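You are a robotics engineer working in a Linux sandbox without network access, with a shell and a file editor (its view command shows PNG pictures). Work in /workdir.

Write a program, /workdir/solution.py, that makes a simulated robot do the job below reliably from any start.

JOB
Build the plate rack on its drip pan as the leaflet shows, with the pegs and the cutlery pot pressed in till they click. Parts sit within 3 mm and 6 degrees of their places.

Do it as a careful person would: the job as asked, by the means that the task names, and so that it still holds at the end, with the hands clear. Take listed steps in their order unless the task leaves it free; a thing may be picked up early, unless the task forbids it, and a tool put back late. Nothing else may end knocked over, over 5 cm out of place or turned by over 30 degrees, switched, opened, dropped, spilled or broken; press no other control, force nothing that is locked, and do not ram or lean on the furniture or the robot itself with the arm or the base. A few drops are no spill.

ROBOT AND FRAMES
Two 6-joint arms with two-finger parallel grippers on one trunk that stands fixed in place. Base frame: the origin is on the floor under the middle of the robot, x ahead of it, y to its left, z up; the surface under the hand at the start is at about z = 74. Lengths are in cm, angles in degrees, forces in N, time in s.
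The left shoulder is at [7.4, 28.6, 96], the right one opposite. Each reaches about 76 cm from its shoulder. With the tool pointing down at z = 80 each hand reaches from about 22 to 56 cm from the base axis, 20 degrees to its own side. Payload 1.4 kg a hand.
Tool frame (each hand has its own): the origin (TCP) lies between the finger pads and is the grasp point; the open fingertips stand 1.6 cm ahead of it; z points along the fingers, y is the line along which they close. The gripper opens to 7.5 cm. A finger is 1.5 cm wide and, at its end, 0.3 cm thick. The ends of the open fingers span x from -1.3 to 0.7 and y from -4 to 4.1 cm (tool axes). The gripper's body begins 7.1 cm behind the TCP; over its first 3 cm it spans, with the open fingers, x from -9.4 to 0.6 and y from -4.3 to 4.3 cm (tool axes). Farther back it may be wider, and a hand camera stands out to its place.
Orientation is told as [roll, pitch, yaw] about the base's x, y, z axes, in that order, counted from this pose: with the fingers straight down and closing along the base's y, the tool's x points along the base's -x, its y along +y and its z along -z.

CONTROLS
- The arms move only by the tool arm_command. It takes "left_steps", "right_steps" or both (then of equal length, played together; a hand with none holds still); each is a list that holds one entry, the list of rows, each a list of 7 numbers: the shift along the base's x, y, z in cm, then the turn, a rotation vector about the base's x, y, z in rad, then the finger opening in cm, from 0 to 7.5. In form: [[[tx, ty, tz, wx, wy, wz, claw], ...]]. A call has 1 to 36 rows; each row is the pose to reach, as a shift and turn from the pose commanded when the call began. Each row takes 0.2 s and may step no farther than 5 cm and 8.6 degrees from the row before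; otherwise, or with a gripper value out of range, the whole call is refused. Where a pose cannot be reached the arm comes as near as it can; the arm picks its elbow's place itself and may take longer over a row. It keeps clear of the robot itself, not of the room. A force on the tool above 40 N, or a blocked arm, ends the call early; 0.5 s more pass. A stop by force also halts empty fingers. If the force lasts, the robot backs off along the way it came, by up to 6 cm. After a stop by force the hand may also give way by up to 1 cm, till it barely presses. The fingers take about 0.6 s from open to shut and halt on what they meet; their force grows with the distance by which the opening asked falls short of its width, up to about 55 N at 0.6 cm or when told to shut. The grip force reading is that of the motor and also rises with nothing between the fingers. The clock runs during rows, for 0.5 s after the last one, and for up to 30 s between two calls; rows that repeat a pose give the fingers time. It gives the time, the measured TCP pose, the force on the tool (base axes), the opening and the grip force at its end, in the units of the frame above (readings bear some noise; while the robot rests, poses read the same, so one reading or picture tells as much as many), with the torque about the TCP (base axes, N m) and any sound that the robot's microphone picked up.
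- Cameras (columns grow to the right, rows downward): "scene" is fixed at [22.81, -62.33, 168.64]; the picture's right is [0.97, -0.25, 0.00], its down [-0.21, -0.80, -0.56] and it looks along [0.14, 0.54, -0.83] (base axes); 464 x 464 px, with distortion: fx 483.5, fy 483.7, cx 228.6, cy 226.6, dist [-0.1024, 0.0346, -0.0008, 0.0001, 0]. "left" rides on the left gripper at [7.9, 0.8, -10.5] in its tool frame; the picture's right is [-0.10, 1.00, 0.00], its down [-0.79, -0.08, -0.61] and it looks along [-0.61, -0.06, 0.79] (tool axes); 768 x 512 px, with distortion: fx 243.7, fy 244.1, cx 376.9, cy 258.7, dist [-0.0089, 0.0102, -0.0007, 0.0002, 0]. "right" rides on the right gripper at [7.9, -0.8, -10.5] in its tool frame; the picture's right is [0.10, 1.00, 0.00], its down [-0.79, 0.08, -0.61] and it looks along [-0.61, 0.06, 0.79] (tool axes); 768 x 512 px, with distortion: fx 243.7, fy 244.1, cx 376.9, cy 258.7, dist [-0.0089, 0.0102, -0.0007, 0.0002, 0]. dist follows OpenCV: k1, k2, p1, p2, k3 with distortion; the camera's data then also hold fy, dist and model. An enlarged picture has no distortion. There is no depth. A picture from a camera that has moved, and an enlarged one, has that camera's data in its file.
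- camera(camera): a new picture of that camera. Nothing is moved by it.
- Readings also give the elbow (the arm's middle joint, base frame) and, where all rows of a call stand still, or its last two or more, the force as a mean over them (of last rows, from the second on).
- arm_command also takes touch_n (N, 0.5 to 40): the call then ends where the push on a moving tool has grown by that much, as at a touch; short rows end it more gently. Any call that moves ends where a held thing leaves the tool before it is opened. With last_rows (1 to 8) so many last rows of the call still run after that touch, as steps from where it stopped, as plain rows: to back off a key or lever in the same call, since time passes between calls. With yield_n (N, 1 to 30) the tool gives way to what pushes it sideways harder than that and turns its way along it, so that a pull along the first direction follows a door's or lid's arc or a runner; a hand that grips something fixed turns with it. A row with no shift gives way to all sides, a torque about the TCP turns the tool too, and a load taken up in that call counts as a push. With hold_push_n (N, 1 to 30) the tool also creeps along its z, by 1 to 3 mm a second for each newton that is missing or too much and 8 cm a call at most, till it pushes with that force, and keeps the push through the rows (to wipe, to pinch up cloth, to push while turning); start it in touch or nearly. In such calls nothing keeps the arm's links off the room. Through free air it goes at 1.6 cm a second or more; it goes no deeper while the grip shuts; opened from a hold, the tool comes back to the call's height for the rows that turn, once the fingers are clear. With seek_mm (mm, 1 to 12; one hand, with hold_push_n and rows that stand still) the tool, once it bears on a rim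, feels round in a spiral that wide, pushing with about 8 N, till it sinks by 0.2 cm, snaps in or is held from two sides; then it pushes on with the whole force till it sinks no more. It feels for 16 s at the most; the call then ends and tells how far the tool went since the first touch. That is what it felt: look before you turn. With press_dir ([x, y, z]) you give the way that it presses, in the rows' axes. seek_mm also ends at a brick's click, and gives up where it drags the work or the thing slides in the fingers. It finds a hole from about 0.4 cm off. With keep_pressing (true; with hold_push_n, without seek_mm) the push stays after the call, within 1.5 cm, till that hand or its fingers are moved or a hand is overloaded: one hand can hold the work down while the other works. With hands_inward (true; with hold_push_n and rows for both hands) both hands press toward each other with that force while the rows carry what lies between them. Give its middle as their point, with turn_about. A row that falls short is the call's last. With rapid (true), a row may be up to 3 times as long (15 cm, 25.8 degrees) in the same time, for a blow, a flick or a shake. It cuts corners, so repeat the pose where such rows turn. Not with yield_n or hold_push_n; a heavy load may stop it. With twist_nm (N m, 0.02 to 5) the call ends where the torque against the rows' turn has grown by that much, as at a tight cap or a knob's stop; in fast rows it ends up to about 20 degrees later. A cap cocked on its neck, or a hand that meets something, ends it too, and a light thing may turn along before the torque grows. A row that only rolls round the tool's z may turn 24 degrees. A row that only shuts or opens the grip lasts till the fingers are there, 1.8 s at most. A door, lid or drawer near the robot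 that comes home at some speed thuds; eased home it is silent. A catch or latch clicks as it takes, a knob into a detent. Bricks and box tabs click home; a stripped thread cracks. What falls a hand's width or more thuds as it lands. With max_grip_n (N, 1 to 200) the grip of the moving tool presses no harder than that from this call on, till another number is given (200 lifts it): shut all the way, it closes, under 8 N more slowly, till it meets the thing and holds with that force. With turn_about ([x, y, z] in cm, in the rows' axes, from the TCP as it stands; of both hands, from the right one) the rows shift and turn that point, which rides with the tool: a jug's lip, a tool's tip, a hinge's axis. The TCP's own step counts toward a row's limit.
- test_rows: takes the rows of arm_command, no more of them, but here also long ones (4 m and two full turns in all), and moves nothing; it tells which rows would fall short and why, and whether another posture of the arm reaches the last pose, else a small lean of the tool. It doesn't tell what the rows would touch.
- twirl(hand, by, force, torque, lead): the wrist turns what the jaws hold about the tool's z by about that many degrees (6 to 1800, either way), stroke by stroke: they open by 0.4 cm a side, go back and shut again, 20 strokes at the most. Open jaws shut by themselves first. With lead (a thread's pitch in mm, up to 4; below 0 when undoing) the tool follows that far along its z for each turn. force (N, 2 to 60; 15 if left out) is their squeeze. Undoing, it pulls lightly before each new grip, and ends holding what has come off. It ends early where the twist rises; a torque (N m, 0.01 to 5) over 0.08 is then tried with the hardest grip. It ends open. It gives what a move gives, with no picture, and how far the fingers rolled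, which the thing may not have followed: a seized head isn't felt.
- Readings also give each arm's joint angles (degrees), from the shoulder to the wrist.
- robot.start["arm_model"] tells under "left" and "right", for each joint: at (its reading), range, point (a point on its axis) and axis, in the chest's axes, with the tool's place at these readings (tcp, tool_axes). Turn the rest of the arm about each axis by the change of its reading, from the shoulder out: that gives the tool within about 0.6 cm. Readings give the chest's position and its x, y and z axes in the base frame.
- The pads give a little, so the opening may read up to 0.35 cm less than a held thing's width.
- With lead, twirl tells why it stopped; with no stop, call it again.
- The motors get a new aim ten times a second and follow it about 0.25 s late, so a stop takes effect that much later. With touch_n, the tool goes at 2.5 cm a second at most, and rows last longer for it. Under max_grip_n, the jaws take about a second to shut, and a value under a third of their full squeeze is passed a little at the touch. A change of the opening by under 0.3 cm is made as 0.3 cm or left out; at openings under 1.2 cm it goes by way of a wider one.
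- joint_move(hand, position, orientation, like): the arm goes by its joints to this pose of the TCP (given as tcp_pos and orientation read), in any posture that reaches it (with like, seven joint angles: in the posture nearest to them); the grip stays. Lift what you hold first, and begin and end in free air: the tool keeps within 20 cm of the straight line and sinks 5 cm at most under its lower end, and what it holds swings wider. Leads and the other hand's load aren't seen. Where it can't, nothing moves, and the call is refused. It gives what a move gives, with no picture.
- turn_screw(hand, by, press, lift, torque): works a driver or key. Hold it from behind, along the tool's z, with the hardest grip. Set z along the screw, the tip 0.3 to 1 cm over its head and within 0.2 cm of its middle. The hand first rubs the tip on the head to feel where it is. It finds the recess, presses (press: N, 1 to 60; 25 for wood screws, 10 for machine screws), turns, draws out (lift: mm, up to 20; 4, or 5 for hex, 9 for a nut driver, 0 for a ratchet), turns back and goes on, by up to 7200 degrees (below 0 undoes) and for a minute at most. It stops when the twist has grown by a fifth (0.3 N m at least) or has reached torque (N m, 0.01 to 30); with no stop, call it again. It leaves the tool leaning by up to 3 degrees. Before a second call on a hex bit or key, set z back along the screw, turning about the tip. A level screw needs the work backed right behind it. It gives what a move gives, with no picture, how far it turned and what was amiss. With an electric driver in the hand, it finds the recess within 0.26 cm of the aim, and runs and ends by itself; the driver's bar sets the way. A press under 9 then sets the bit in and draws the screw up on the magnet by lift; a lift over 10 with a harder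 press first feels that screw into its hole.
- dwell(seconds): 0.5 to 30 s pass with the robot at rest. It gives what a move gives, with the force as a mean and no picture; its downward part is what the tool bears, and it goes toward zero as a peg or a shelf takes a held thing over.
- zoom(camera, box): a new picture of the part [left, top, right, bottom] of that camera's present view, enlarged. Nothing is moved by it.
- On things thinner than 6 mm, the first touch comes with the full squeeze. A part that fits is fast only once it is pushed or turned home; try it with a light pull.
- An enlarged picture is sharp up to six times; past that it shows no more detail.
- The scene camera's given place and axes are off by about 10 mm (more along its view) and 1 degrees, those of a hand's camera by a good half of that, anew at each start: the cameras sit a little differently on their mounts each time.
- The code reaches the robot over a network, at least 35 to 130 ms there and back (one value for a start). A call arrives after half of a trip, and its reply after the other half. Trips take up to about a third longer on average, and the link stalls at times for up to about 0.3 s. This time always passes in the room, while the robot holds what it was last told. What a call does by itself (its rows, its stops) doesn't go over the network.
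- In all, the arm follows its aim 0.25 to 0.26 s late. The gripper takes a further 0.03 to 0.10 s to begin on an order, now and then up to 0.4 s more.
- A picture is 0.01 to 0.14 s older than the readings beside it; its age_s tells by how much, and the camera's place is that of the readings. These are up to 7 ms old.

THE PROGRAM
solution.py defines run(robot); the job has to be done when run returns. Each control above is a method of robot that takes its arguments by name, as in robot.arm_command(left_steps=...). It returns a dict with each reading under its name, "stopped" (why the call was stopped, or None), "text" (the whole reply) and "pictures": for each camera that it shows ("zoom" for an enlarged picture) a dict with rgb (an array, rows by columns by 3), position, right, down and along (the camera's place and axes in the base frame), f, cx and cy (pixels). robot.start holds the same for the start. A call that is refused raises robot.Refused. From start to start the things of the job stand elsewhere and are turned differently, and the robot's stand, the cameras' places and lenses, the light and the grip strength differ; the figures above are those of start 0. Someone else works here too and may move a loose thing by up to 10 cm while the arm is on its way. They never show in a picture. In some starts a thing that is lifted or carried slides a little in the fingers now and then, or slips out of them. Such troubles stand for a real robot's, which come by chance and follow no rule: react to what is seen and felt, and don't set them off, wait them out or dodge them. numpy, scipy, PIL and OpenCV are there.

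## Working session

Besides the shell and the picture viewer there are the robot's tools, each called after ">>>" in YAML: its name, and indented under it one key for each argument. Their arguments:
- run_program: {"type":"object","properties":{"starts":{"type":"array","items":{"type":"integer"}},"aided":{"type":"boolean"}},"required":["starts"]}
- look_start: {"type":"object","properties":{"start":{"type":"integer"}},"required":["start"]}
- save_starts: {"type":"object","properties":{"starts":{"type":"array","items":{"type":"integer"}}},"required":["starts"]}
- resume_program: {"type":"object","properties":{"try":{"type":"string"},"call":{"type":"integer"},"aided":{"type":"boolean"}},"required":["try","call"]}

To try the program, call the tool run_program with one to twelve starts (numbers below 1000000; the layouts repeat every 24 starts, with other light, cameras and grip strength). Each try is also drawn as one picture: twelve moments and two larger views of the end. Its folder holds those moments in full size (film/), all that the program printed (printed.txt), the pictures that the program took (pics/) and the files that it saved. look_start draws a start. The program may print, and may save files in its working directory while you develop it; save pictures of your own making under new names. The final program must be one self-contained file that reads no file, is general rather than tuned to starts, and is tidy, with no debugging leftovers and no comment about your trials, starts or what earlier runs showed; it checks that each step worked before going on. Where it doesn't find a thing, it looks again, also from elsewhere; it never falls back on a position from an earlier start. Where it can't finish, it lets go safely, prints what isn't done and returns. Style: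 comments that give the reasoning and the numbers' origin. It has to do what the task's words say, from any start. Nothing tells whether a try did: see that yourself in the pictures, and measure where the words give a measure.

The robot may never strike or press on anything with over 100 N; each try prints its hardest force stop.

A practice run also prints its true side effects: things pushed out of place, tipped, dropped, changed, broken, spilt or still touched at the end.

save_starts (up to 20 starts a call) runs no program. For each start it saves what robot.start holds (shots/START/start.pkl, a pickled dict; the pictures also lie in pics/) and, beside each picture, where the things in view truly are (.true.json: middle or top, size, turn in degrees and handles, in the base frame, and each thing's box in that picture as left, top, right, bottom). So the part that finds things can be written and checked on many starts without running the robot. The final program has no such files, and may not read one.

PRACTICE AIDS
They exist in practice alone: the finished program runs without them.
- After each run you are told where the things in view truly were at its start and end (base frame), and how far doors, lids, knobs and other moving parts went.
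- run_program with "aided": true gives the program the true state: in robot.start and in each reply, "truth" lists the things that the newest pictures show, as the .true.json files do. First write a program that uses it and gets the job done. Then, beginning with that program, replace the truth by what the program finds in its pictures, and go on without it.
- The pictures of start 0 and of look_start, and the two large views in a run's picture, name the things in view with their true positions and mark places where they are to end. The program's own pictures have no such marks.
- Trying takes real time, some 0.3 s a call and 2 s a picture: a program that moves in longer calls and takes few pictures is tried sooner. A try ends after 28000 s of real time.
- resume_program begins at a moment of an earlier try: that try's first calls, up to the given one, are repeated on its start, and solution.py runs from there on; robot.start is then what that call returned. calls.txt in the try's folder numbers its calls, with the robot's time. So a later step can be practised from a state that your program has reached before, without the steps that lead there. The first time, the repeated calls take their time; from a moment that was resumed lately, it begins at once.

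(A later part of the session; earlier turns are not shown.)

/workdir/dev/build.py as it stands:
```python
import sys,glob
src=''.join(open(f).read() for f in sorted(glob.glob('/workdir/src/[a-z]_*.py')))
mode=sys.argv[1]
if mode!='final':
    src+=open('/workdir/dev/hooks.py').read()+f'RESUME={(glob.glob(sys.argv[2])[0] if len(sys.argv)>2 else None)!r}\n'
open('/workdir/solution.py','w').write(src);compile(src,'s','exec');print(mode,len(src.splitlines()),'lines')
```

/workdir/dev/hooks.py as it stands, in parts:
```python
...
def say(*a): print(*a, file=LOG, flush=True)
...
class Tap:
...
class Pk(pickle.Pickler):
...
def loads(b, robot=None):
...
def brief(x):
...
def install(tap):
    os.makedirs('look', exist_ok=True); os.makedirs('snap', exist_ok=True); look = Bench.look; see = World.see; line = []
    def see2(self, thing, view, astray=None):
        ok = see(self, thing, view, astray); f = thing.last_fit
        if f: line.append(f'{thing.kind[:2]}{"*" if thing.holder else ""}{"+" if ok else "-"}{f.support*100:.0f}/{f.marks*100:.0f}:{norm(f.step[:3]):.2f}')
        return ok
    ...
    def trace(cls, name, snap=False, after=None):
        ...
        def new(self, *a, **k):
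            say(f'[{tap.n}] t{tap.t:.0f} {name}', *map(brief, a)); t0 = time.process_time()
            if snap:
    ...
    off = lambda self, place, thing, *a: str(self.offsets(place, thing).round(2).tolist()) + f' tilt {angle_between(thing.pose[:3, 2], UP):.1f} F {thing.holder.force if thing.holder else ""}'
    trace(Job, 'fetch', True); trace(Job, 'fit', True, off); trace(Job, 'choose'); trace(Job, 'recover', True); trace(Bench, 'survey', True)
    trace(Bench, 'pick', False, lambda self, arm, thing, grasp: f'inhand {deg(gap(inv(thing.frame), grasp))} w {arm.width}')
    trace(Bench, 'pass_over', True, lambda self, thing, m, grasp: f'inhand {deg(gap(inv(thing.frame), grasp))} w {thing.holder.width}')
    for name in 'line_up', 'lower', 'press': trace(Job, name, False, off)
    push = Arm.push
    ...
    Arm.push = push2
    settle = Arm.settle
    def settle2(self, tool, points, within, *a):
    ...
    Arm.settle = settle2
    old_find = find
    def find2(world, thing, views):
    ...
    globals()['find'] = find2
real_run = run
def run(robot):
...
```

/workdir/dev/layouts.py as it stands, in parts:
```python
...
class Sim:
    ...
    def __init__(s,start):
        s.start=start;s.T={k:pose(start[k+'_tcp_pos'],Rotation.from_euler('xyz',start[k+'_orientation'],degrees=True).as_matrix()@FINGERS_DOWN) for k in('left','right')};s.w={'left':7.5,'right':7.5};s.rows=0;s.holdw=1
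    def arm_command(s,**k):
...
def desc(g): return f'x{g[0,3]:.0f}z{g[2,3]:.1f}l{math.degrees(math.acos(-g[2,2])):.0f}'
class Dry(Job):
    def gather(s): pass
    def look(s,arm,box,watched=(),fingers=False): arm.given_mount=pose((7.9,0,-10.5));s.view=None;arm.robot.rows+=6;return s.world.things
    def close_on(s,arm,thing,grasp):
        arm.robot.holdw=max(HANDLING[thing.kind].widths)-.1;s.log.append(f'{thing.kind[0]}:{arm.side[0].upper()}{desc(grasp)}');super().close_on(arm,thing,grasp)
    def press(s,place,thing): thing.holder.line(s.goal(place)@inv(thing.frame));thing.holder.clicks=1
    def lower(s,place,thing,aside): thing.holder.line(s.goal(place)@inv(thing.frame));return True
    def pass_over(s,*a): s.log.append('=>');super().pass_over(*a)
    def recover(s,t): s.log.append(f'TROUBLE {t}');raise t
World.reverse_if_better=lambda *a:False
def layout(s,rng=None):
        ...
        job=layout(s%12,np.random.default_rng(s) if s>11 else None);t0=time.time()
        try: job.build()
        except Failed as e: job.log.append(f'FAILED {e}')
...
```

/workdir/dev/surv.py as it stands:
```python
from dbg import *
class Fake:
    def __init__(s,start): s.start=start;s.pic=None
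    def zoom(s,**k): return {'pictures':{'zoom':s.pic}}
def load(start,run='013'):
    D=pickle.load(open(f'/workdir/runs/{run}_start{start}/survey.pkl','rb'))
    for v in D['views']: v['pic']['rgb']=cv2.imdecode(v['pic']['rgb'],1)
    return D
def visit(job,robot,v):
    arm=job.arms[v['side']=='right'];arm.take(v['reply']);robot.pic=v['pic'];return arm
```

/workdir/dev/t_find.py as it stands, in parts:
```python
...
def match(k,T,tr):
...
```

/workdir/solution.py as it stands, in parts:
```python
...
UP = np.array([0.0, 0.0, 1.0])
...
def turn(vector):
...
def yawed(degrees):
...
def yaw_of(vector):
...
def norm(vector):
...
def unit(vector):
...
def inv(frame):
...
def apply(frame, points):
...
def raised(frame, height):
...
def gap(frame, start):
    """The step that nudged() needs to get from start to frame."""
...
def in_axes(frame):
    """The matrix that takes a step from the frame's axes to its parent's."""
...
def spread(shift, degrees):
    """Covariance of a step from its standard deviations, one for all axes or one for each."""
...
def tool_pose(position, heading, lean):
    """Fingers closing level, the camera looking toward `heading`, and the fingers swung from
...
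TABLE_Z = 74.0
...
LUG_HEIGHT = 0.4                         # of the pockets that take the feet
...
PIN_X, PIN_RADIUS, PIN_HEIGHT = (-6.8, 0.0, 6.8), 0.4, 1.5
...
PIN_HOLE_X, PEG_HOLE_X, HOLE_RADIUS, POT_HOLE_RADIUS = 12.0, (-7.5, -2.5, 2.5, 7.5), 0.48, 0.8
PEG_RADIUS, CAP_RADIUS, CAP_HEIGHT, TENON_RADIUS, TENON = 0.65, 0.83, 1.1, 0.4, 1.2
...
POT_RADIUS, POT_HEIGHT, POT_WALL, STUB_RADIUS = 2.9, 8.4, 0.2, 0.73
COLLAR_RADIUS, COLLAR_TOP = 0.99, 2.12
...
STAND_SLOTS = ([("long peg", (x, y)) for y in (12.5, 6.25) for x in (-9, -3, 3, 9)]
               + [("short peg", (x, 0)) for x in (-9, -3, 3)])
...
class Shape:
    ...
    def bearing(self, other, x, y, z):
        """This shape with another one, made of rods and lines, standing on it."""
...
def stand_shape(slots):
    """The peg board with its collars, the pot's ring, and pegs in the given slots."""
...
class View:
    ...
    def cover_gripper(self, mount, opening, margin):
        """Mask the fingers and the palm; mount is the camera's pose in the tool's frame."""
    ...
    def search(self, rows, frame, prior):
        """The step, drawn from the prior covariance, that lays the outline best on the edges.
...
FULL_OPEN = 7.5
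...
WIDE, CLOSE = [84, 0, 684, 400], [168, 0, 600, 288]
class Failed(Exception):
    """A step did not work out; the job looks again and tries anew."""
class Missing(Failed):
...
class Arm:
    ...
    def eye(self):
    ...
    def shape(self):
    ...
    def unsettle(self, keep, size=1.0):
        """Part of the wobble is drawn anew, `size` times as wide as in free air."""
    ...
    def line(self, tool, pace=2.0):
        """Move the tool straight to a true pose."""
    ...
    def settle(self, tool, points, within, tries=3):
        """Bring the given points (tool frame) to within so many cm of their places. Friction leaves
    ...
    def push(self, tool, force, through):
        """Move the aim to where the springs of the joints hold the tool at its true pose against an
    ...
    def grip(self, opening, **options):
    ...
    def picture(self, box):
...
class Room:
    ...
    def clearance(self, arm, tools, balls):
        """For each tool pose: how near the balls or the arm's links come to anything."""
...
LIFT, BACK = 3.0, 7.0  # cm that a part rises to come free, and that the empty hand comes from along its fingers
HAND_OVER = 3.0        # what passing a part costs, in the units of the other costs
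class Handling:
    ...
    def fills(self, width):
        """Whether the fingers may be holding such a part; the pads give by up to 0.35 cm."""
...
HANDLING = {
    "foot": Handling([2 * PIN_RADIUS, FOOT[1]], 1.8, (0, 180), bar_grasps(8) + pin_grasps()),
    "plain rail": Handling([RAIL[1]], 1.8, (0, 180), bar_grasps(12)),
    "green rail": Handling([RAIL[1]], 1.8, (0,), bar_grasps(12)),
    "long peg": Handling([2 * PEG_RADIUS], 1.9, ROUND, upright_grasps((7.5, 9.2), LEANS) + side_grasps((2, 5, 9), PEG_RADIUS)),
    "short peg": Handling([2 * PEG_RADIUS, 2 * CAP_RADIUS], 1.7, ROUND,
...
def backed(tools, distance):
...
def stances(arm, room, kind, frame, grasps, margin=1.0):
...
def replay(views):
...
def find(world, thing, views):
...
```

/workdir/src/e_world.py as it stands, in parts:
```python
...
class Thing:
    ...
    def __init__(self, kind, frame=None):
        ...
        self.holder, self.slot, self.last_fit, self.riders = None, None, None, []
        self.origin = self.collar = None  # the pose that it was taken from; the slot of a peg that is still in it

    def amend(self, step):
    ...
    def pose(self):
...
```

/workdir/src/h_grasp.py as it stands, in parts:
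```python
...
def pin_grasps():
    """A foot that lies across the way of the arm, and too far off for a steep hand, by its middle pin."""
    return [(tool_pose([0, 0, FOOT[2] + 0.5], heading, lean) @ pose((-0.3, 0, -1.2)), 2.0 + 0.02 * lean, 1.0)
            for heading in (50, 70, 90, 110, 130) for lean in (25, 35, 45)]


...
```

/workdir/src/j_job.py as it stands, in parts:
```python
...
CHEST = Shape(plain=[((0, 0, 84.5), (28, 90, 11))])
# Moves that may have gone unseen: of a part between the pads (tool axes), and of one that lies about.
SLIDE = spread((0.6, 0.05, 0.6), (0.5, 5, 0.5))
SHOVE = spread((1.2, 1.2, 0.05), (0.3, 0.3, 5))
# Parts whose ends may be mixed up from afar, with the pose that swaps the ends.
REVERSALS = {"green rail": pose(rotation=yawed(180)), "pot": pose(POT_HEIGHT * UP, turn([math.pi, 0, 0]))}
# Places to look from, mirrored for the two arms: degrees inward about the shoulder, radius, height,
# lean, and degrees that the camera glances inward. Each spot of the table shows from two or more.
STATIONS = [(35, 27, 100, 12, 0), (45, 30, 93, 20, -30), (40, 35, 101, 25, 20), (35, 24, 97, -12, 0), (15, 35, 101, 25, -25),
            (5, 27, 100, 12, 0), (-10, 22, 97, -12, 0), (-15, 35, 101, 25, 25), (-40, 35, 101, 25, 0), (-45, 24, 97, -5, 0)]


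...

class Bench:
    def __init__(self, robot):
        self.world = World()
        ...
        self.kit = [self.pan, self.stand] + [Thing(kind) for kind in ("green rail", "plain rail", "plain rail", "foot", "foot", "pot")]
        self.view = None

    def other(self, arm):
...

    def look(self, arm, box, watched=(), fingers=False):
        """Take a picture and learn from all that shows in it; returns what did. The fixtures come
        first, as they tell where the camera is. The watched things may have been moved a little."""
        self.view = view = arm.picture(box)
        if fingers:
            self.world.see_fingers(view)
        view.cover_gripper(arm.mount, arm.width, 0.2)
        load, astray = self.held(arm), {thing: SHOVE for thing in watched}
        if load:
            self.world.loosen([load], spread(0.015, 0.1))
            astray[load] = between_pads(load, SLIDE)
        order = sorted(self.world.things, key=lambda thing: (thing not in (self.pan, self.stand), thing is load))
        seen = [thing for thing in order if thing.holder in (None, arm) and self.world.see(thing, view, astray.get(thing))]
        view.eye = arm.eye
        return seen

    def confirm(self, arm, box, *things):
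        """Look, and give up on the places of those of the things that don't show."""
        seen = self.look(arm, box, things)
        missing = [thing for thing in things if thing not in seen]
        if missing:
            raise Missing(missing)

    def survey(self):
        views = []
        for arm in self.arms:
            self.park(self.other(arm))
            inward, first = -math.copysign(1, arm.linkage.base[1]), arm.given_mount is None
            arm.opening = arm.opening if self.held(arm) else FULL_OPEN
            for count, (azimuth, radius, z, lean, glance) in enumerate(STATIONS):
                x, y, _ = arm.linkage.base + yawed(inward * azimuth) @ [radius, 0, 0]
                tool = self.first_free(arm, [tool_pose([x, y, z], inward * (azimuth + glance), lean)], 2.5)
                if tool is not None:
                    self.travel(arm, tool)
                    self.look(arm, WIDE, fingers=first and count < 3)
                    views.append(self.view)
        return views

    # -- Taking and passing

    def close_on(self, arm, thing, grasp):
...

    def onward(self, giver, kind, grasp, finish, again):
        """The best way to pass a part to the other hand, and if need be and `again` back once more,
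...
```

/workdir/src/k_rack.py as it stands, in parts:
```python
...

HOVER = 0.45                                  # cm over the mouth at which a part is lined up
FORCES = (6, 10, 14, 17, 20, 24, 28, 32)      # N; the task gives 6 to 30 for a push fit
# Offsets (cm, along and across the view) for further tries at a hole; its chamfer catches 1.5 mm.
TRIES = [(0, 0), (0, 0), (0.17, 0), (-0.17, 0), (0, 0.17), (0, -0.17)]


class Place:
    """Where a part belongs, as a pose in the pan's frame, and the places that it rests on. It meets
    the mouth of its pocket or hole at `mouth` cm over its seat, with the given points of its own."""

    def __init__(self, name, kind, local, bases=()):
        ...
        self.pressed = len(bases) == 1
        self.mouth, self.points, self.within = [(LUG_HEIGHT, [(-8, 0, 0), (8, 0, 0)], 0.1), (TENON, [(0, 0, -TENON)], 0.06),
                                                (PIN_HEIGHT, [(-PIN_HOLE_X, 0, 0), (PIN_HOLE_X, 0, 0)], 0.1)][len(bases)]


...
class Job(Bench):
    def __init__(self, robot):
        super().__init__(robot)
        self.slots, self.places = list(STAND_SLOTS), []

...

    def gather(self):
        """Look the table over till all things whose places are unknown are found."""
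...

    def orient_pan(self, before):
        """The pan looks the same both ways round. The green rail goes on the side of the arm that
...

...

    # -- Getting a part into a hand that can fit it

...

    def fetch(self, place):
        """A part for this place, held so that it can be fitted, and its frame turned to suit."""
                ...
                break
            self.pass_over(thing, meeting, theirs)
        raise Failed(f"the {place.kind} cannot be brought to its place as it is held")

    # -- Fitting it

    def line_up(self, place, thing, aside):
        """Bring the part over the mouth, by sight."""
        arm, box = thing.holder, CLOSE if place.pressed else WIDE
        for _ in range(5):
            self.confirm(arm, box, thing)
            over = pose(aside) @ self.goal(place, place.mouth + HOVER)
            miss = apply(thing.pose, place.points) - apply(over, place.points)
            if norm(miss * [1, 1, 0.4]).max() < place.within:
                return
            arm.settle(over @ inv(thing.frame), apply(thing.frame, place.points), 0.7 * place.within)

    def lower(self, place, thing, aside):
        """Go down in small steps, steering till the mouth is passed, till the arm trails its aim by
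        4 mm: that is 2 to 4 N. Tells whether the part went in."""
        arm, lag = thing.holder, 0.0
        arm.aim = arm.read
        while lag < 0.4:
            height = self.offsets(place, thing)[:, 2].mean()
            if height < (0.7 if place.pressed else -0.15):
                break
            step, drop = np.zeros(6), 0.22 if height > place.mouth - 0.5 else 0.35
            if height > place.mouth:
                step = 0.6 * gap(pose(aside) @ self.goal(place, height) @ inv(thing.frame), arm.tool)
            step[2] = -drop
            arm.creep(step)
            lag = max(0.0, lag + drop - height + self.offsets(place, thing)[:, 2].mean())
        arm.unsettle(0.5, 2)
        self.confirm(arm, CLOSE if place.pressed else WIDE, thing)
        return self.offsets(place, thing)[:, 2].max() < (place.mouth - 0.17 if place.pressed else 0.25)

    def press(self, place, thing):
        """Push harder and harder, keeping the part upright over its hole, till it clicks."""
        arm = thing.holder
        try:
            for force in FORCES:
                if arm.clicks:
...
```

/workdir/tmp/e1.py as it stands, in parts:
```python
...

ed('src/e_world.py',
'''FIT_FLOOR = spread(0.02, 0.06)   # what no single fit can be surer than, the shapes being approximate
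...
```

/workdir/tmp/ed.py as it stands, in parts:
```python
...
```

```bash
cd /workdir; cat > tmp/e2.py <<'E'
from ed import *
cut('src/j_job.py','# Moves that may have gone unseen','# Places to look from',
'''# Moves that may have gone unseen: of a part between the pads (tool axes), and of one that lies about.
# A thing that was moved farther than that counts as missing and is sought anew.
SLIDE = spread((0.6, 0.05, 0.6), (0.5, 5, 0.5))
NUDGE = spread((0.4, 0.4, 0.05), (0.3, 0.3, 2))
# Poses, in a thing's own frame, at which it looks much the same: a hole or a pin farther on, or end for end.
BY_HOLES = [pose((x, 0, 0)) for x in (-9.75, -4.75, 4.75, 9.75)]
LOOKALIKES = {"foot": [pose((x, 0, 0)) for x in PIN_X[::2]], "plain rail": BY_HOLES,
              "green rail": BY_HOLES + [pose(rotation=yawed(180))], "pot": [pose(POT_HEIGHT * UP, turn([math.pi, 0, 0]))],
              "pan": BY_HOLES[1:3] + [pose((0, y, 0)) for y in PIN_X[::2]]}
''')
ed('src/j_job.py',
'''class Bench:
''','''def framing(thing):
    return WIDE if thing.kind == "foot" or "rail" in thing.kind else CLOSE


class Bench:
''',
'''        self.view = None
''','''        self.view, self.surveys = None, 0
''')
cut('src/j_job.py','    def look(self','    def onward(',
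'''    def look(self, arm, box, watched=(), fingers=False):
        """Take a picture and learn from all that shows in it; returns what did. The fixtures come
        first, as they tell where the camera is. The watched things may have been moved a little."""
        world, load, astray = self.world, self.held(arm), {thing: NUDGE for thing in watched}
        if load and not HANDLING[load.kind].fills(arm.width):
            raise Missing([load])
        self.view = view = arm.picture(box)
        if fingers:
            world.see_fingers(view)
        view.cover_gripper(arm.mount, arm.width, 0.2)
        if load:
            world.loosen([load], spread(0.015, 0.1))
            astray[load] = between_pads(load, SLIDE)
        order, seen = [thing for thing in world.things if thing.holder in (None, arm)], []
        for thing in order:
            thing.last_fit = None
        # One part of the rack may show a single edge and be fitted to the wrong one, so first all count together.
        if self.pan in order and self.pan.riders:
            if world.see(self.pan, view, astray.pop(self.pan, None), self.pan.riders):
                seen.append(self.pan)
            else:
                order = [thing for thing in order if thing not in (self.pan, *self.pan.riders)]
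        order.sort(key=lambda thing: (thing not in (self.pan, self.stand), thing is load))
        seen += [thing for thing in order if world.see(thing, view, astray.get(thing))]
        view.eye = arm.eye
        return seen

    def confirm(self, arm, box, *things):
        """Look, and if need be again with less trust in the arm, before giving up on the things' places."""
        for box in (box, WIDE):
            seen = self.look(arm, box, things)
            if all(thing in seen for thing in things):
                return
            arm.unsettle(0.3, 3)
        raise Missing([thing for thing in things if thing not in seen])

    def rule_out_lookalikes(self, thing):
        if thing.kind in LOOKALIKES and self.world.swap_if_better(thing, self.view, LOOKALIKES[thing.kind]):
            raise Failed(f"the {thing.kind} lies otherwise than it seemed")

    def lose(self, thing):
        for member in (thing, *thing.riders):
            self.world.forget(member)
        thing.sought = False

    def survey(self):
        """Look at all of the table, each time from slightly other places. Returns the views,
        and gives up on the places of the things that mostly didn't show where they should."""
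        views, verdicts, aside = [], {thing: [] for thing in self.world.things}, (0, 9, -9)[self.surveys % 3]
        for arm in self.arms:
            self.park(self.other(arm))
            inward = -math.copysign(1, arm.linkage.base[1])
            arm.opening = arm.opening if self.held(arm) else FULL_OPEN
            for count, (azimuth, radius, z, lean, glance) in enumerate(STATIONS):
                x, y, _ = arm.linkage.base + yawed(inward * (azimuth + aside)) @ [radius + abs(aside) / 3, 0, 0]
                tool = self.first_free(arm, [tool_pose([x, y, z + up], inward * (azimuth + glance), lean) for up in (0, 4)], 2.5)
                if tool is not None:
                    self.travel(arm, tool)
                    seen = self.look(arm, WIDE, fingers=not self.surveys and count < 3)
                    views.append(self.view)
                    for thing in verdicts:
                        verdicts[thing] += [thing in seen] if thing.last_fit and not thing.holder else []
        self.surveys += 1
        for thing, shown in verdicts.items():
            if len(shown) > 2 and np.mean(shown) < 0.3 and thing not in self.pan.riders:
                self.lose(thing)
        return views

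    # -- Taking and passing

    def close_on(self, arm, thing, grasp, lying=True):
        """From back along the fingers, go in by sight and shut them on the thing."""
        how = HANDLING[thing.kind]
        arm.opening = how.opening
        self.travel(arm, backed(thing.frame @ grasp, BACK))
        self.confirm(arm, WIDE, thing)
        if lying:
            self.rule_out_lookalikes(thing)
        arm.settle(backed(thing.frame @ grasp, BACK), 0.4)
        if not arm.line(thing.frame @ grasp):
            raise Failed(f"the {thing.kind} is out of the {arm.side} arm's reach")
        self.confirm(arm, framing(thing), thing)
        arm.settle(thing.frame @ grasp, 0.17)
        arm.grip(0)
        if not how.fills(arm.width):
            raise Missing([thing])

    def take(self, arm, thing):
        """The thing now rides with the hand. The pads have centred it and squared it to themselves."""
        self.world.hand_over(thing, arm)
        self.world.loosen([thing], between_pads(thing, spread((0.08, 0.3, 0.08), (2, 0.7, 2))))

    def pick(self, arm, thing, grasp):
        self.park(self.other(arm))
        self.close_on(arm, thing, grasp)
        thing.origin = thing.frame
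        self.take(arm, thing)
        arm.line(raised(arm.tool, LIFT))
        self.confirm(arm, framing(thing), thing)

    def pass_over(self, thing, meeting, grasp):
        giver, taker = thing.holder, self.other(thing.holder)
        self.travel(giver, meeting)
        self.confirm(giver, framing(thing), thing)
        self.world.hand_over(thing, None)
        try:
            self.close_on(taker, thing, grasp, lying=False)
        except Failed:
            self.world.hand_over(thing, giver)
            raise
        self.take(taker, thing)
        giver.grip(HANDLING[thing.kind].opening)
        giver.line(backed(giver.tool, BACK))
        self.park(giver)
        self.confirm(taker, framing(thing), thing)

    def descend(self, thing, frame, reach):
        """Aim the held thing at a pose and then ever lower, by `reach` at most, till it is held up: till
        the arm trails by more than friction explains, or pushes. A harder push would bend the wrist."""
        arm, idle = thing.holder, thing.holder.force[2]
        for depth in np.arange(0, reach, 0.33):
            arm.steer(raised(frame, -depth) @ inv(thing.frame), free=False)
            if thing.pose[2, 3] > frame[2, 3] - depth + 0.45 or arm.force[2] > idle + 7:
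                break
        arm.unsettle(0.5, 2)

    def let_go(self, thing):
        arm = thing.holder
        self.world.hand_over(thing, None)
        self.world.loosen([thing], spread(0.12, 1))
        arm.grip(HANDLING[thing.kind].opening)
        arm.unsettle(0, 1.5)
        arm.line(backed(arm.tool, BACK))

    def set_down(self, thing):
        """Put a held thing back where it was taken from, or else on the nearest free spot."""
        arm, balls = thing.holder, thing.shape.balls()
        lowest = (apply(thing.pose, balls[:, :3])[:, 2] - balls[:, 3]).min()
        spots = [pose((x, y, TABLE_Z - lowest)) @ thing.pose
                 for x, y in sorted(itertools.product(range(-20, 21, 4), repeat=2), key=norm)]
        tools = raised(np.r_[thing.origin @ HANDLING[thing.kind].spins, spots], LIFT) @ inv(thing.frame)
        tool = self.first_free(arm, tools[np.argsort(np.arange(len(tools)) >= len(tools) - len(spots), kind="stable")], 1.0)
        if tool is None:
            raise Failed(f"there is no room to set the {thing.kind} down")
        rest = raised(tool, -LIFT) @ thing.frame
        self.travel(arm, tool)
        self.look(arm, framing(thing))
        self.descend(thing, raised(rest, 1.8), 3)
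        self.let_go(thing)

''')
ed('src/j_job.py','''        tool = self.first_free(arm, tools[np.argsort(np.arange(len(tools)) >= len(tools) - len(spots), kind="stable")], 1.0)
''','''        tool = self.first_free(arm, tools, 1.0)
''')
ed('src/e_world.py','''        self.origin = self.collar = None  # the pose that it was taken from; the slot of a peg that is still in it
''','''        self.origin = self.collar = None  # the pose that it was taken from; a peg's pose in the stand's frame
        self.sought = False               # whether the table was searched for it since it went missing
''')

cut('src/k_rack.py','HOVER = 0.45','class Place',
'''HOVER = 0.45                                  # cm over the mouth at which a part is lined up
FORCES = (7, 12, 16, 19, 22, 25, 29, 33)      # N; the task gives 6 to 30 for a push fit
# Offsets (cm, along and across the view) for further tries at a hole; its chamfer catches 1.5 mm.
TRIES = [(0, 0), (0, 0), (0, 0.16), (0, -0.16), (0.16, 0), (-0.16, 0), (0, 0),
         (0.2, 0.2), (-0.2, -0.2), (0.2, -0.2), (-0.2, 0.2)]
ATTEMPTS = 7                                  # at one place, counting those that a moved or slipped part spoils
TOLERANCE = 0.3                               # cm, from the task


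''')
ed('src/k_rack.py','''        self.mouth, self.points, self.within = [(LUG_HEIGHT, [(-8, 0, 0), (8, 0, 0)], 0.1), (TENON, [(0, 0, -TENON)], 0.06),
                                                (PIN_HEIGHT, [(-PIN_HOLE_X, 0, 0), (PIN_HOLE_X, 0, 0)], 0.1)][len(bases)]
''','''        self.mouth, self.points = [(LUG_HEIGHT, [(-8, 0, 0), (8, 0, 0)]), (TENON, [(0, 0, -TENON)]),
                                   (PIN_HEIGHT, [(-PIN_HOLE_X, 0, 0), (PIN_HOLE_X, 0, 0)])][len(bases)]
''')
cut('src/k_rack.py','    def gather(self','    def orient_pan',
'''    def lost(self):
        return [thing for thing in self.kit if thing not in self.world.things and thing not in self.pan.riders]

    def stock(self, kind):
        """The parts of a kind that are to be had, as things or as slots of the stand, with their poses."""
        loose = [(thing, thing.pose) for thing in self.world.things if thing.kind == kind and thing not in self.pan.riders]
        return loose or [(slot, self.stand.frame @ pose((*slot[1], COLLAR_TOP))) for slot in self.slots if slot[0] == kind]

    def gather(self, kind=None):
        """Search the table for the things whose places are unknown. What stays hidden is sought
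        again, from elsewhere, if it is a fixture or if no other part of this kind is left."""
        for _ in range(3):
            if not any(thing in (self.pan, self.stand) or not thing.sought or thing.kind == kind and not self.stock(kind)
                       for thing in self.lost()):
                return
            views = self.survey()
            for thing in self.lost():
                before, thing.sought = thing.frame, True
                if not self.still_in_collar(thing, views) and find(self.world, thing, views) and thing is self.pan:
                    self.orient_pan(before)
        for fixture in set(self.lost()) & {self.pan, self.stand}:
            raise Failed(f"the {fixture.kind} cannot be found")

    def still_in_collar(self, thing, views):
        if thing.collar is None or self.stand in self.lost():
            return False
        before = self.world.state()
        self.world.spawn(thing, self.stand, thing.collar, spread(0.04, 1))
        if sum(self.world.see(thing, view) for view in replay(views)) < 3:
            self.world.revert(before)
        return thing in self.world.things

''')
cut('src/k_rack.py','    # -- Getting a part into','    def fetch(',
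'''    def height(self, place, thing):
        return self.offsets(place, thing)[:, 2].max()

    # -- Getting a part into a hand that can fit it

    def finishing(self, place, without=None):
        """For each arm, the cost of fitting a part with each grasp."""
        how, room = HANDLING[place.kind], self.room(without=without)
        return {arm: stances(arm, room, place.kind, self.goal(place), how.grasps)[0] + how.fitting for arm in self.arms}

    def choose(self, place):
        """The arm, the part and the grasp that serve this place best."""
        how, stock = HANDLING[place.kind], self.stock(place.kind)
        finish, options = self.finishing(place, stock[0][0] if len(stock) == 1 else None), []
        for arm, (source, frame) in itertools.product(self.arms, stock):
            costs, spins = stances(arm, self.room(), place.kind, frame, how.grasps)
            options += [(costs[k] + how.carrying[k], finish[arm][k], arm, source, spins[k] @ how.grasps[k])
                        for k in np.flatnonzero(np.isfinite(costs))]
        if not options:
            raise Failed(f"no hand can get at a {place.kind}")
        # Plans with a hand-over take long to work out, so only the easiest grasps are followed up.
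        options.sort(key=lambda option: option[0])
        best = min(options, key=lambda option: sum(option[:2]))
        for batch, again, beyond in ((options[:8], False, 2 * HAND_OVER), (options[8:30], False, np.inf), (options[:8], True, np.inf)):
            for cost, _, arm, source, grasp in batch:
                if sum(best[:2]) >= beyond:
                    rest = self.onward(arm, place.kind, grasp, finish, again)[0]
                    best = min(best, (cost, rest, arm, source, grasp), key=lambda option: sum(option[:2]))
        if np.isinf(best[1]):
            raise Failed(f"no grasp serves for the {place.name}")
        arm, source, grasp = best[2:]
        return arm, source if isinstance(source, Thing) else self.single_out(source), grasp

    def single_out(self, slot):
        """A peg that is about to be taken becomes a thing of its own."""
        self.slots.remove(slot)
        self.stand.shape = stand_shape(self.slots)
        peg = Thing(slot[0])
        peg.collar = pose((*slot[1], COLLAR_TOP))
        self.kit.append(peg)
        return self.world.spawn(peg, self.stand, peg.collar, spread(0.04, 1))

''')
cut('src/k_rack.py','''            self.pass_over(thing, meeting, theirs)''',None,
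'''            self.pass_over(thing, meeting, theirs)
        self.set_down(thing)
        raise Failed(f"the {place.kind} could not be brought to its place as it was held")

    # -- Fitting it

    def look_at(self, place, thing):
        """Look at the part together with what it goes on."""
        self.confirm(thing.holder, framing(thing), thing, self.pan, *[base.thing for base in place.bases if place.pressed])

    def line_up(self, place, thing, aside):
        """Bring the part over the mouth, by sight. Each step lands 0.6 mm off by chance, so the demand eases."""
        for within in (0.07, 0.1, 0.1, 0.12, 0.15, 0.2):
            self.look_at(place, thing)
            over = pose(aside) @ self.goal(place, place.mouth + HOVER)
            if norm((apply(thing.pose, place.points) - apply(over, place.points)) * [1, 1, 0.25]).max() < within:
                return
            thing.holder.steer(over @ inv(thing.frame))

    def lower(self, place, thing, aside):
        """Tells whether the part went in: a loose one to its seat, a pressed one some way past the mouth."""
        self.descend(thing, pose(aside) @ self.goal(place, place.mouth - 0.5), place.mouth + 0.5)
        self.look_at(place, thing)
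        return thing.holder.clicks > 0 or self.height(place, thing) < (place.mouth - 0.15 if place.pressed else 0.28)

    def press(self, place, thing, hardest):
        """Push harder and harder, keeping the part upright over its hole. Tells whether it clicked,
        or was seen to drop onto its seat; the push ends early if it turns out to stand on the rim."""
        arm, start = thing.holder, self.height(place, thing)

        def home():
            return arm.clicks > 0 or self.height(place, thing) < min(0.25, start - 0.6)

        try:
            for force in FORCES:
                if home() or force > hardest or self.height(place, thing) > place.mouth:
                    break
                arm.push(self.goal(place, self.height(place, thing)) @ inv(thing.frame), force, thing.pose[:3, 3])
                arm.unsettle(0.7, 2)
                if not arm.clicks:
                    self.world.loosen([thing], between_pads(thing, spread((0.05, 0.02, 0.05), (0.2, 1.5, 0.2))))
                    self.look(arm, CLOSE)
        except Failed as trouble:
            print(f"{place.name}: {trouble}")
        done, height = home(), self.height(place, thing)
        arm.push(self.goal(place, min(0, height) if done else height) @ inv(thing.frame), 0, thing.pose[:3, 3])
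        return done

    def back_off(self, place, thing):
        """The part stood on the rim. That tells how far from the camera it is, which pictures tell poorly."""
        arm, offsets = thing.holder, self.offsets(place, thing)
        point, short = apply(thing.pose, place.points)[offsets[:, 2].argmax()], place.mouth - offsets[:, 2].max()
        self.world.loosen([thing], between_pads(thing, SLIDE / 16))
        if abs(short) < 0.6:
            self.world.assume(thing, self.pan, point, [short], 0.08 ** 2, axes=[2])
        self.jostle()
        arm.steer(raised(arm.tool, place.mouth + HOVER - self.offsets(place, thing)[:, 2].min()))

    def jostle(self):
        """A touch may have moved the pan, and each part within its play."""
        self.world.loosen([self.pan, *self.pan.riders], spread((0.04, 0.04, 0), (0, 0, 0.15)))
        for rider in self.pan.riders:
            self.world.loosen([rider], spread((0.03, 0.03, 0.01), 0.1))

    def fit(self, place, thing):
        arm, held = thing.holder, inv(thing.frame)
        inward = unit((arm.linkage.base - self.goal(place)[:3, 3]) * [1, 1, 0])
        above = [pose(back * inward) @ self.goal(place, up) @ held for up, back in ((7, 0), (7, 3), (6, 6), (4.5, 2))]
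        start = self.first_free(arm, above, 1.5)
        self.travel(arm, self.goal(place, LIFT) @ held if start is None else start)
        self.confirm(arm, WIDE, thing, self.pan)
        if len(self.pan.riders) > 2:
            self.rule_out_lookalikes(self.pan)
        self.travel(arm, self.goal(place, place.mouth + HOVER + 0.1) @ inv(thing.frame), 1.5)
        arm.clicks = 0
        for count, (along, across) in enumerate(TRIES):
            aside = yawed(yaw_of(thing.pose[:3, 3] - arm.eye[:3, 3])) @ [along, across, 0]
            self.line_up(place, thing, aside)
            # The full push is held back at first: on the rim it would only shift the rack.
            hardest = FORCES[-1 if count > 1 or place.kind == "pot" else -3]
            if self.lower(place, thing, aside) and (not place.pressed or self.press(place, thing, hardest)):
                break
            self.back_off(place, thing)
        else:
            raise Failed(f"the {place.name} does not go in")
        try:
            self.let_go(thing)
        finally:
            self.jostle()
            if place.pressed:
                self.fasten(place, thing)
        if not place.pressed:
            self.accept(place, thing, arm)

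    def accept(self, place, thing, arm):
        """A loose part that is seen to lie in its place rides with the pan from now on."""
        self.confirm(arm, WIDE, thing)
        miss = self.offsets(place, thing)
        if abs(miss[:, 2]).max() > 0.25 or norm(miss).max() > TOLERANCE + 0.1:
            raise Failed(f"the {place.name} is not seated")
        play = in_axes(thing.frame) @ spread((0.12, 0.1, 0.04), (0.3, 0.15, 0.6)) @ in_axes(thing.frame).T
        self.world.assume(thing, self.pan, thing.frame[:3, 3], gap(self.goal(place), thing.frame), play)
        self.pan.riders.append(thing)
        place.thing = thing

    def fasten(self, place, thing):
        """A part that has clicked in is one piece with its rail."""
        rail = place.bases[0]
        self.world.forget(thing)
        self.kit.remove(thing)
        rail.thing.shape = rail.thing.shape.bearing(thing.shape, *(inv(rail.local) @ place.local)[:3, 3])
        place.thing = thing

    # -- The whole

    def recover(self, trouble, put_back):
        """Get the hands clear, and give up on the places of what has gone missing or left a hand."""
        lost = [thing for thing in getattr(trouble, "things", ()) if not thing.holder]
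        for arm in self.arms:
            load = self.held(arm)
            if load and HANDLING[load.kind].fills(arm.width):
                self.world.loosen([load], between_pads(load, 4 * SLIDE))
            elif load:
                lost.append(load)
        for thing in {self.pan if thing in self.pan.riders else thing for thing in lost}:
            self.lose(thing)
        for arm in sorted(self.arms, key=lambda arm: self.held(arm) is not None):
            arm.load = np.zeros(6)
            if not self.held(arm) and arm.opening < 1:
                arm.grip(min(FULL_OPEN, arm.width + 2))
            room, balls = self.surroundings(arm)
            if room.clearance(arm, arm.tool[None], balls)[0] < 2 or arm.tool[2, 3] < TABLE_Z + 18:
                arm.line(raised(arm.tool, LIFT) if self.held(arm) else backed(arm.tool, BACK))
        for load in filter(None, map(self.held, self.arms if put_back else ())):
            self.set_down(load)

    def insist(self, name, action, times):
        """Try an action up to so many times, clearing up after each failure. Tells whether it worked.
        A part that keeps failing is put back, to be looked at and taken anew."""
        trouble = None
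        for count in range(times):
            try:
                if trouble:
                    self.recover(trouble, put_back=count % 3 == 0)
                action()
                return True
            except (Failed, self.arms[0].robot.Refused) as error:
                trouble = error
                print(f"{name}: {trouble}")
        return False

    def plan(self):
        self.gather()
        self.places = leaflet_places(self.pan.frame, self.arms[1].linkage.base)

    def fill(self, place):
        if not place.thing:
            self.gather(place.kind)
            self.fit(place, self.fetch(place))

    def clear_off(self):
        """Set down what is still held and take the hands away."""
        if any(map(self.held, self.arms)) or not all(place.thing for place in self.places):
            self.recover(None, put_back=True)
        for arm in self.arms:
            self.park(arm)

    def inspect(self):
        """From above and from both sides: does each part show in its place, with the hands off?"""
        shown = set()
        for arm in self.arms:
            toward = (self.pan.frame[:3, 3] - arm.linkage.base) * [1, 1, 0]
            tool = self.first_free(arm, [tool_pose(self.pan.frame[:3, 3] - back * unit(toward) + 24 * UP, yaw_of(toward), lean)
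                                         for back, lean in ((0, 0), (5, 12), (10, 25), (15, 35))], 2.5)
            if tool is not None:
                self.travel(arm, tool)
                self.jostle()
                seen = self.look(arm, WIDE, [self.pan])
                shown.update(place for place in self.places if self.sits(place, seen))
                self.park(arm)
        self.doubtful = [place for place in self.places if place not in shown]

    def sits(self, place, seen):
        if not place.pressed:
            return place.thing in seen and norm(self.offsets(place, place.thing)).max() < TOLERANCE
        part = Thing(place.kind, self.goal(place))
        fit = self.view.fit(self.world.outline(self.view, part), part.frame, spread(0.05, 1))
        return fit is not None and fit.support > ENOUGH


def run(robot):
    job = Job(robot)
    built = job.insist("looking round", job.plan, 3) and all(
        job.insist(place.name, lambda: job.fill(place), ATTEMPTS) for place in job.places)
    if not job.insist("clearing off", job.clear_off, 3):
        print("Not done: the hands could not be taken clear.")
    if not built:
        print("Not done:", ", ".join(place.name for place in job.places if not place.thing) or "the whole rack")
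    elif not job.insist("the last look", job.inspect, 2) or job.doubtful:
        print("All parts were fitted, but not seen in place at the end:", ", ".join(place.name for place in job.doubtful) or "the rack")
    else:
        print("The rack is built.")
''')
ed('src/k_rack.py','self.slots, self.places = list(STAND_SLOTS), []','self.slots, self.places, self.doubtful = list(STAND_SLOTS), [], []')
ed('dev/hooks.py',
'''    def see2(self, thing, view, astray=None):
        ok = see(self, thing, view, astray); f = thing.last_fit
        if f: line.append(f'{thing.kind[:2]}''','''    def see2(self, thing, view, astray=None, riders=()):
        ok = see(self, thing, view, astray, riders); f = thing.last_fit
        if f: line.append(f'{"RK" if riders else thing.kind[:2]}''',
"trace(Job, 'recover', True);","trace(Job, 'recover', True); trace(Job, 'inspect', True); trace(Bench, 'set_down', True); trace(Bench, 'lose');",
"for name in 'line_up', 'lower', 'press':","for name in 'line_up', 'lower', 'press', 'back_off', 'accept':",
"say(f'[{tap.n}] t{tap.t:.0f} {name}', *map(brief, a)); t0","name in ('line_up', 'lower', 'press', 'back_off', 'accept') or say(f'[{tap.n}] t{tap.t:.0f} {name}', *map(brief, a)); t0",
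)
cut('dev/hooks.py','    settle = Arm.settle','    old_find = find',
'''    steer = Arm.steer
    def steer2(self, tool, free=True):
        m0 = gap(self.tool, tool)[:3]; steer(self, tool, free)
        if not self.load.any(): say(f'  [{tap.n}] steer{"" if free else "*"} {m0} -> {gap(self.tool, tool)[:3]} F {self.force} play {np.degrees(self.errors[6]):.2f}')
    Arm.steer = steer2
    swap = World.swap_if_better
    def swap2(self, thing, view, l):
        out = swap(self, thing, view, l)
        if out: say('  SWAPPED', thing.kind, brief(thing.frame))
        return out
    World.swap_if_better = swap2
    recover = Job.recover; tap.troubles = 0
    def recover2(self, *a, **k):
        tap.troubles += 1
        if tap.troubles > OPT.get('troubles', 99) or time.time() > T0 + 60 * OPT.get('minutes', 999): raise KeyboardInterrupt
        return recover(self, *a, **k)
    Job.recover = recover2
    fetch = Job.fetch
    def fetch2(self, place):
        if time.time() > T0 + 60 * OPT.get('minutes', 999): raise KeyboardInterrupt
        return fetch(self, place)
    Job.fetch = fetch2
    places = leaflet_places
    globals()['leaflet_places'] = lambda *a: [p for p in places(*a) if not p.pressed or re.search(OPT.get('only', ''), p.name)]
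''')
cut('dev/hooks.py','real_run = run',None,'''real_run = run; T0 = time.time()
def run(robot):
    RESUME = OPT.get('resume'); tap = Tap(robot, int(os.path.basename(RESUME)[:4]) if RESUME else 0); install(tap)
    try:
        if RESUME:
            job = loads(open(RESUME, 'rb').read(), tap); Job.__new__ = lambda cls, *a: job if a else object.__new__(cls); Job.__init__ = lambda *a: None
            if job.places: Job.plan = lambda self: None
        real_run(tap)
    except BaseException:
        say(traceback.format_exc()); print(traceback.format_exc()[-500:])
    pickle.dump(CALLS, open('calls.pkl', 'wb')); print('end', tap.n, 'calls', round(tap.t), 's', round((time.time() - T0) / 60), 'min')
''')
open('/workdir/dev/build.py','w').write('''import sys,glob
src=''.join(open(f).read() for f in sorted(glob.glob('/workdir/src/[a-z]_*.py')))
mode=sys.argv[1];opt=dict(a.split('=',1) for a in sys.argv[2:]);opt={k:int(v) if v.isdigit() else v for k,v in opt.items()}
if 'resume' in opt: opt['resume']=glob.glob('/workdir/'+opt['resume'])[0]
if mode!='final':
    src+=open('/workdir/dev/hooks.py').read()+f'OPT={opt!r}\\n'
open('/workdir/solution.py','w').write(src);compile(src,'s','exec');print(mode,len(src.splitlines()),'lines',opt)
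''')
ed('dev/layouts.py',
'def gather(s): pass','def gather(s,*a): pass\n    def inspect(s): pass',
'def close_on(s,arm,thing,grasp):','def close_on(s,arm,thing,grasp,**k):',
'''    def press(s,place,thing): thing.holder.line(s.goal(place)@inv(thing.frame));thing.holder.clicks=1
''','''    def press(s,place,thing,h): thing.holder.line(s.goal(place)@inv(thing.frame));thing.holder.clicks=1;return True
''',
'World.reverse_if_better','World.swap_if_better',
'try: job.build()','try: job.plan();[job.fill(p) for p in job.places];job.clear_off()',
)
E
cd tmp && python e2.py && cd .. && python dev/build.py dev && python -m pyflakes solution.py 2>/dev/null | head; time python dev/layouts.py 1 7
```

```text
dev 2082 lines {}Traceback (most recent call last):
  File "/workdir/dev/layouts.py", line 49, in <module>
    job=layout(s%12,np.random.default_rng(s) if s>11 else None);t0=time.time()
  File "/workdir/dev/layouts.py", line 30, in layout
    D=load(s);job=Dry(Sim(D['start']));job.log=[];w=job.world;tr=truth_things(D['truth'])
                  ~~~^^^^^^^^^^^^^^^^^
  File "/workdir/src/k_rack.py", line 44, in __init__
    super().__init__(robot)
    ~~~~~~~~~~~~~~~~^^^^^^^
  File "/workdir/src/j_job.py", line 37, in __init__
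    self.arms = [Arm(robot, side, self.world) for side in ("left", "right")]
                 ~~~^^^^^^^^^^^^^^^^^^^^^^^^^
  File "/workdir/src/f_arm.py", line 42, in __init__
    self.given_mount = inv(self.read) @ camera_pose(robot.start["pictures"][side])
                                                    ~~~~~~~~~~~^^^^^^^^^^^^
KeyError: 'pictures'

real	0m1.063s
user	0m0.981s
sys	0m0.117s
```

```bash
cd /workdir; cat > tmp/e3.py <<'E'
from ed import *
ed('dev/layouts.py',"s.start=start;s.T=","s.start=dict(start,pictures=pickle.load(open('/workdir/shots/1/start.pkl','rb'))['pictures']);s.Refused=ZeroDivisionError;s.T=")
ed('src/k_rack.py','self.world.assume(thing, self.pan, point, [short], 0.08 ** 2, axes=[2])','self.world.assume(thing, place.bases[0].thing if place.pressed else self.pan, point, [short], 0.08 ** 2, axes=[2])')
E
(cd tmp && python e3.py); time python dev/layouts.py 1 7; cat > tmp/pin.py <<'E'
import sys;sys.path.insert(0,'/workdir/dev')
from layouts import *
job=layout(7);job.plan();how=HANDLING['foot']
print(job.pan.frame[:3,3],yaw_of(job.pan.frame[:,0]))
for t in job.kit: print(t.kind,t.frame[:3,3],yaw_of(t.frame[:,0]))
for p in job.places[:5]:
    f=job.finishing(p);print(p.name,job.goal(p)[:3,3],{a.side:[desc(HANDLING[p.kind].grasps[k])+f'h{yaw_of(-HANDLING[p.kind].grasps[k][:,0]):.0f}' for k in np.argsort(c)[:min(6,np.isfinite(c).sum())]] for a,c in f.items()})
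for t in job.kit:
  if t.kind=='foot':
    for a in job.arms:
        c=stances(a,job.room(),'foot',t.frame,how.grasps)[0];print(a.side,np.isfinite(c).sum(),c[-15:])
E
python tmp/pin.py
```

```text
1 (37,12,-90) f:Lx0z2.2l10 f:Lx0z2.2l10 p:Lx0z2.2l10 p:Lx0z2.2l10 g:Lx0z2.2l10 p:Lx0z2.2l105 => p:Rx0z6.6l15 cpu 47 t 462
7 (50,5,-7) f:Lx0z2.2l10 FAILED no grasp serves for the right foot cpu 1 t 26
[49.8  4.6 74. ] -7.0
pan [49.8  4.6 74. ] -7.0
stand [ 51.45 -27.46  74.  ] -90.84988138236281
green rail [50.  49.  74.8] 0.0
plain rail [55.7 36.4 74.8] 174.0
plain rail [50.  43.4 74.8] 0.0
foot [42.5  22.8  74.35] 5.0
foot [47.2 56.4 74. ] 160.0
pot [ 41.67 -23.74  77.7 ] -45.21755347279351
left foot [37.89  6.06 74.4 ] {'left': ['x0z2.2l10h-0', 'x0z2.2l10h180', 'x-2z2.2l10h180', 'x2z2.2l10h-0', 'x0z2.2l20h-0', 'x0z2.2l20h180'], 'right': ['x0z2.2l10h-0', 'x0z2.2l10h180', 'x0z2.2l20h180', 'x0z2.2l20h-0', 'x-2z2.2l10h-0', 'x2z2.2l10h180']}
right foot [61.71  3.14 74.4 ] {'left': ['x-0z3.8l45h70', 'x-0z3.8l45h90', 'x-0z3.8l45h50', 'x-0z3.9l35h70', 'x0z3.8l45h110', 'x-0z3.9l35h90'], 'right': ['x0z3.8l45h130', 'x0z3.8l45h110']}
real	0m48.951s
user	0m58.442s
sys	0m4.284s
Traceback (most recent call last):
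  File "/workdir/tmp/pin.py", line 7, in <module>
    f=job.finishing(p);print(p.name,job.goal(p)[:3,3],{a.side:[desc(HANDLING[p.kind].grasps[k])+f'h{yaw_of(-HANDLING[p.kind].grasps[k][:,0]):.0f}' for k in np.argsort(c)[:min(6,np.isfinite(c).sum())]] for a,c in f.items()})
  File "/workdir/src/k_rack.py", line 111, in finishing
    return {arm: stances(arm, room, place.kind, self.goal(place), how.grasps)[0] + how.fitting for arm in self.arms}
                                                ~~~~~~~~~^^^^^^^
  File "/workdir/src/k_rack.py", line 93, in goal
    asked = [base.thing.frame @ inv(base.local) @ place.local for base in place.bases] or [self.pan.frame @ place.local]
             ^^^^^^^^^^^^^^^^
AttributeError: 'NoneType' object has no attribute 'frame'
```

```bash
cd /workdir; sed -i 's/tool_pose(\[0, 0, FOOT\[2\] + 0.5\], heading, lean)/tool_pose([0, 0, FOOT[2] + 0.7], heading, lean)/' src/h_grasp.py; (python dev/layouts.py 7 0 2 3 4 5 > tmp/o1 2>&1 &  python dev/layouts.py 6 8 9 10 11 > tmp/o2 2>&1; wait); cat tmp/o1 tmp/o2
```

```text
7 (50,5,-7) f:Lx0z2.2l10 f:Lx0z4.0l45 p:Lx0z2.2l10 p:Lx0z2.2l10 g:Lx0z2.2l20 l:Rx0z7.5l52 p:Rx0z2.2l105 => p:Lx0z6.6l40 cpu 33 t 456
0 (32,5,-2) f:Lx0z2.2l10 f:Lx0z2.2l10 p:Lx0z2.2l10 p:Lx0z2.2l10 g:Lx0z2.2l10 => g:Rx-12z2.0l48 => g:Lx3z2.1l0 p:Rx0z4.0l60 cpu 67 t 485
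2 (45,11,-90) f:Lx0z2.2l10 f:Lx0z2.2l10 p:Lx0z2.2l10 p:Lx0z2.2l10 g:Lx0z2.2l10 l:Rx0z7.5l46 p:Rx0z2.2l105 => p:Lx0z6.6l15 cpu 64 t 464
3 (45,2,10) f:Lx0z2.2l10 f:Lx0z2.2l30 p:Lx0z2.2l10 p:Lx0z2.2l10 g:Lx6z2.2l30 => g:Rx-6z2.1l40 p:Rx0z2.2l105 => p:Lx0z7.6l33 cpu 50 t 463
4 (45,15,-85) f:Lx0z2.2l10 f:Lx0z2.2l10 p:Lx0z2.2l10 p:Lx-3z2.2l30 g:Lx0z2.2l10 l:Lx0z7.5l46 p:Rx0z2.2l75 => p:Lx0z7.6l15 cpu 47 t 470
5 (36,6,-90) f:Lx0z2.2l10 f:Rx-4z2.2l10 p:Lx0z2.2l10 p:Lx0z2.2l10 g:Lx0z2.2l10 p:Rx0z6.6l46 cpu 41 t 440
6 (49,6,-98) f:Lx0z2.2l10 f:Lx0z2.2l20 p:Lx-3z2.2l20 => p:Rx12z2.2l20 p:Lx0z2.2l10 g:Lx0z2.2l10 l:Rx0z7.5l52 l:Rx0z7.5l46 p:Rx0z2.2l105 => p:Lx0z6.6l15 cpu 37 t 479
8 (50,12,-90) f:Lx0z2.2l10 f:Lx0z2.2l20 p:Lx0z2.1l40 p:Lx0z2.2l10 g:Lx0z2.2l10 l:Lx0z7.5l52 l:Rx0z7.5l52 l:Rx0z7.5l46 l:Rx0z7.5l52 p:Rx0z4.0l105 => p:Lx0z7.6l25 cpu 36 t 466
9 (43,13,-12) f:Lx0z2.2l10 f:Lx0z2.2l20 p:Lx0z2.2l10 p:Lx0z2.2l10 g:Lx0z2.2l30 l:Lx0z7.5l46 p:Rx0z2.2l105 => p:Lx0z6.6l15 cpu 53 t 465
10 (41,-4,-93) f:Lx0z2.2l10 f:Rx-2z2.2l30 p:Lx-3z2.2l20 p:Lx0z2.2l10 g:Lx0z2.2l10 p:Rx0z2.2l105 => p:Lx0z6.6l25 cpu 59 t 463
11 (49,10,-90) f:Lx0z2.2l10 f:Lx-2z2.1l40 p:Lx0z2.2l30 p:Lx0z2.2l10 g:Lx0z2.2l10 l:Rx0z7.5l46 l:Rx0z7.5l46 p:Rx0z2.2l90 => p:Lx0z6.6l25 cpu 54 t 469
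```

```bash
cd /workdir; python dev/build.py dev 'only=pot|short peg in hole 3|hole 4 of the (middle|back)' minutes=50 troubles=8; cat > dev/lg <<'E'
#!/bin/bash
# lg run [from [to]] : compact log
awk -v a=${2:-0} -v b=${3:-99999} '{ if (match($0,/\[[0-9]+\]/)) n=substr($0,RSTART+1,RLENGTH-2)+0; if (n>=a && n<=b) print }' /workdir/runs/*$1/log.txt | cut -c1-190
E
chmod +x dev/lg; pgrep -fa mem.log | head -2; free -m
```

```text
dev 2082 lines {'only': 'pot|short peg in hole 3|hole 4 of the (middle|back)', 'minutes': 50, 'troubles': 8}
               total        used        free      shared  buff/cache   available
Mem:            3984         319        3504          13         389        3665
Swap:              0           0           0
```

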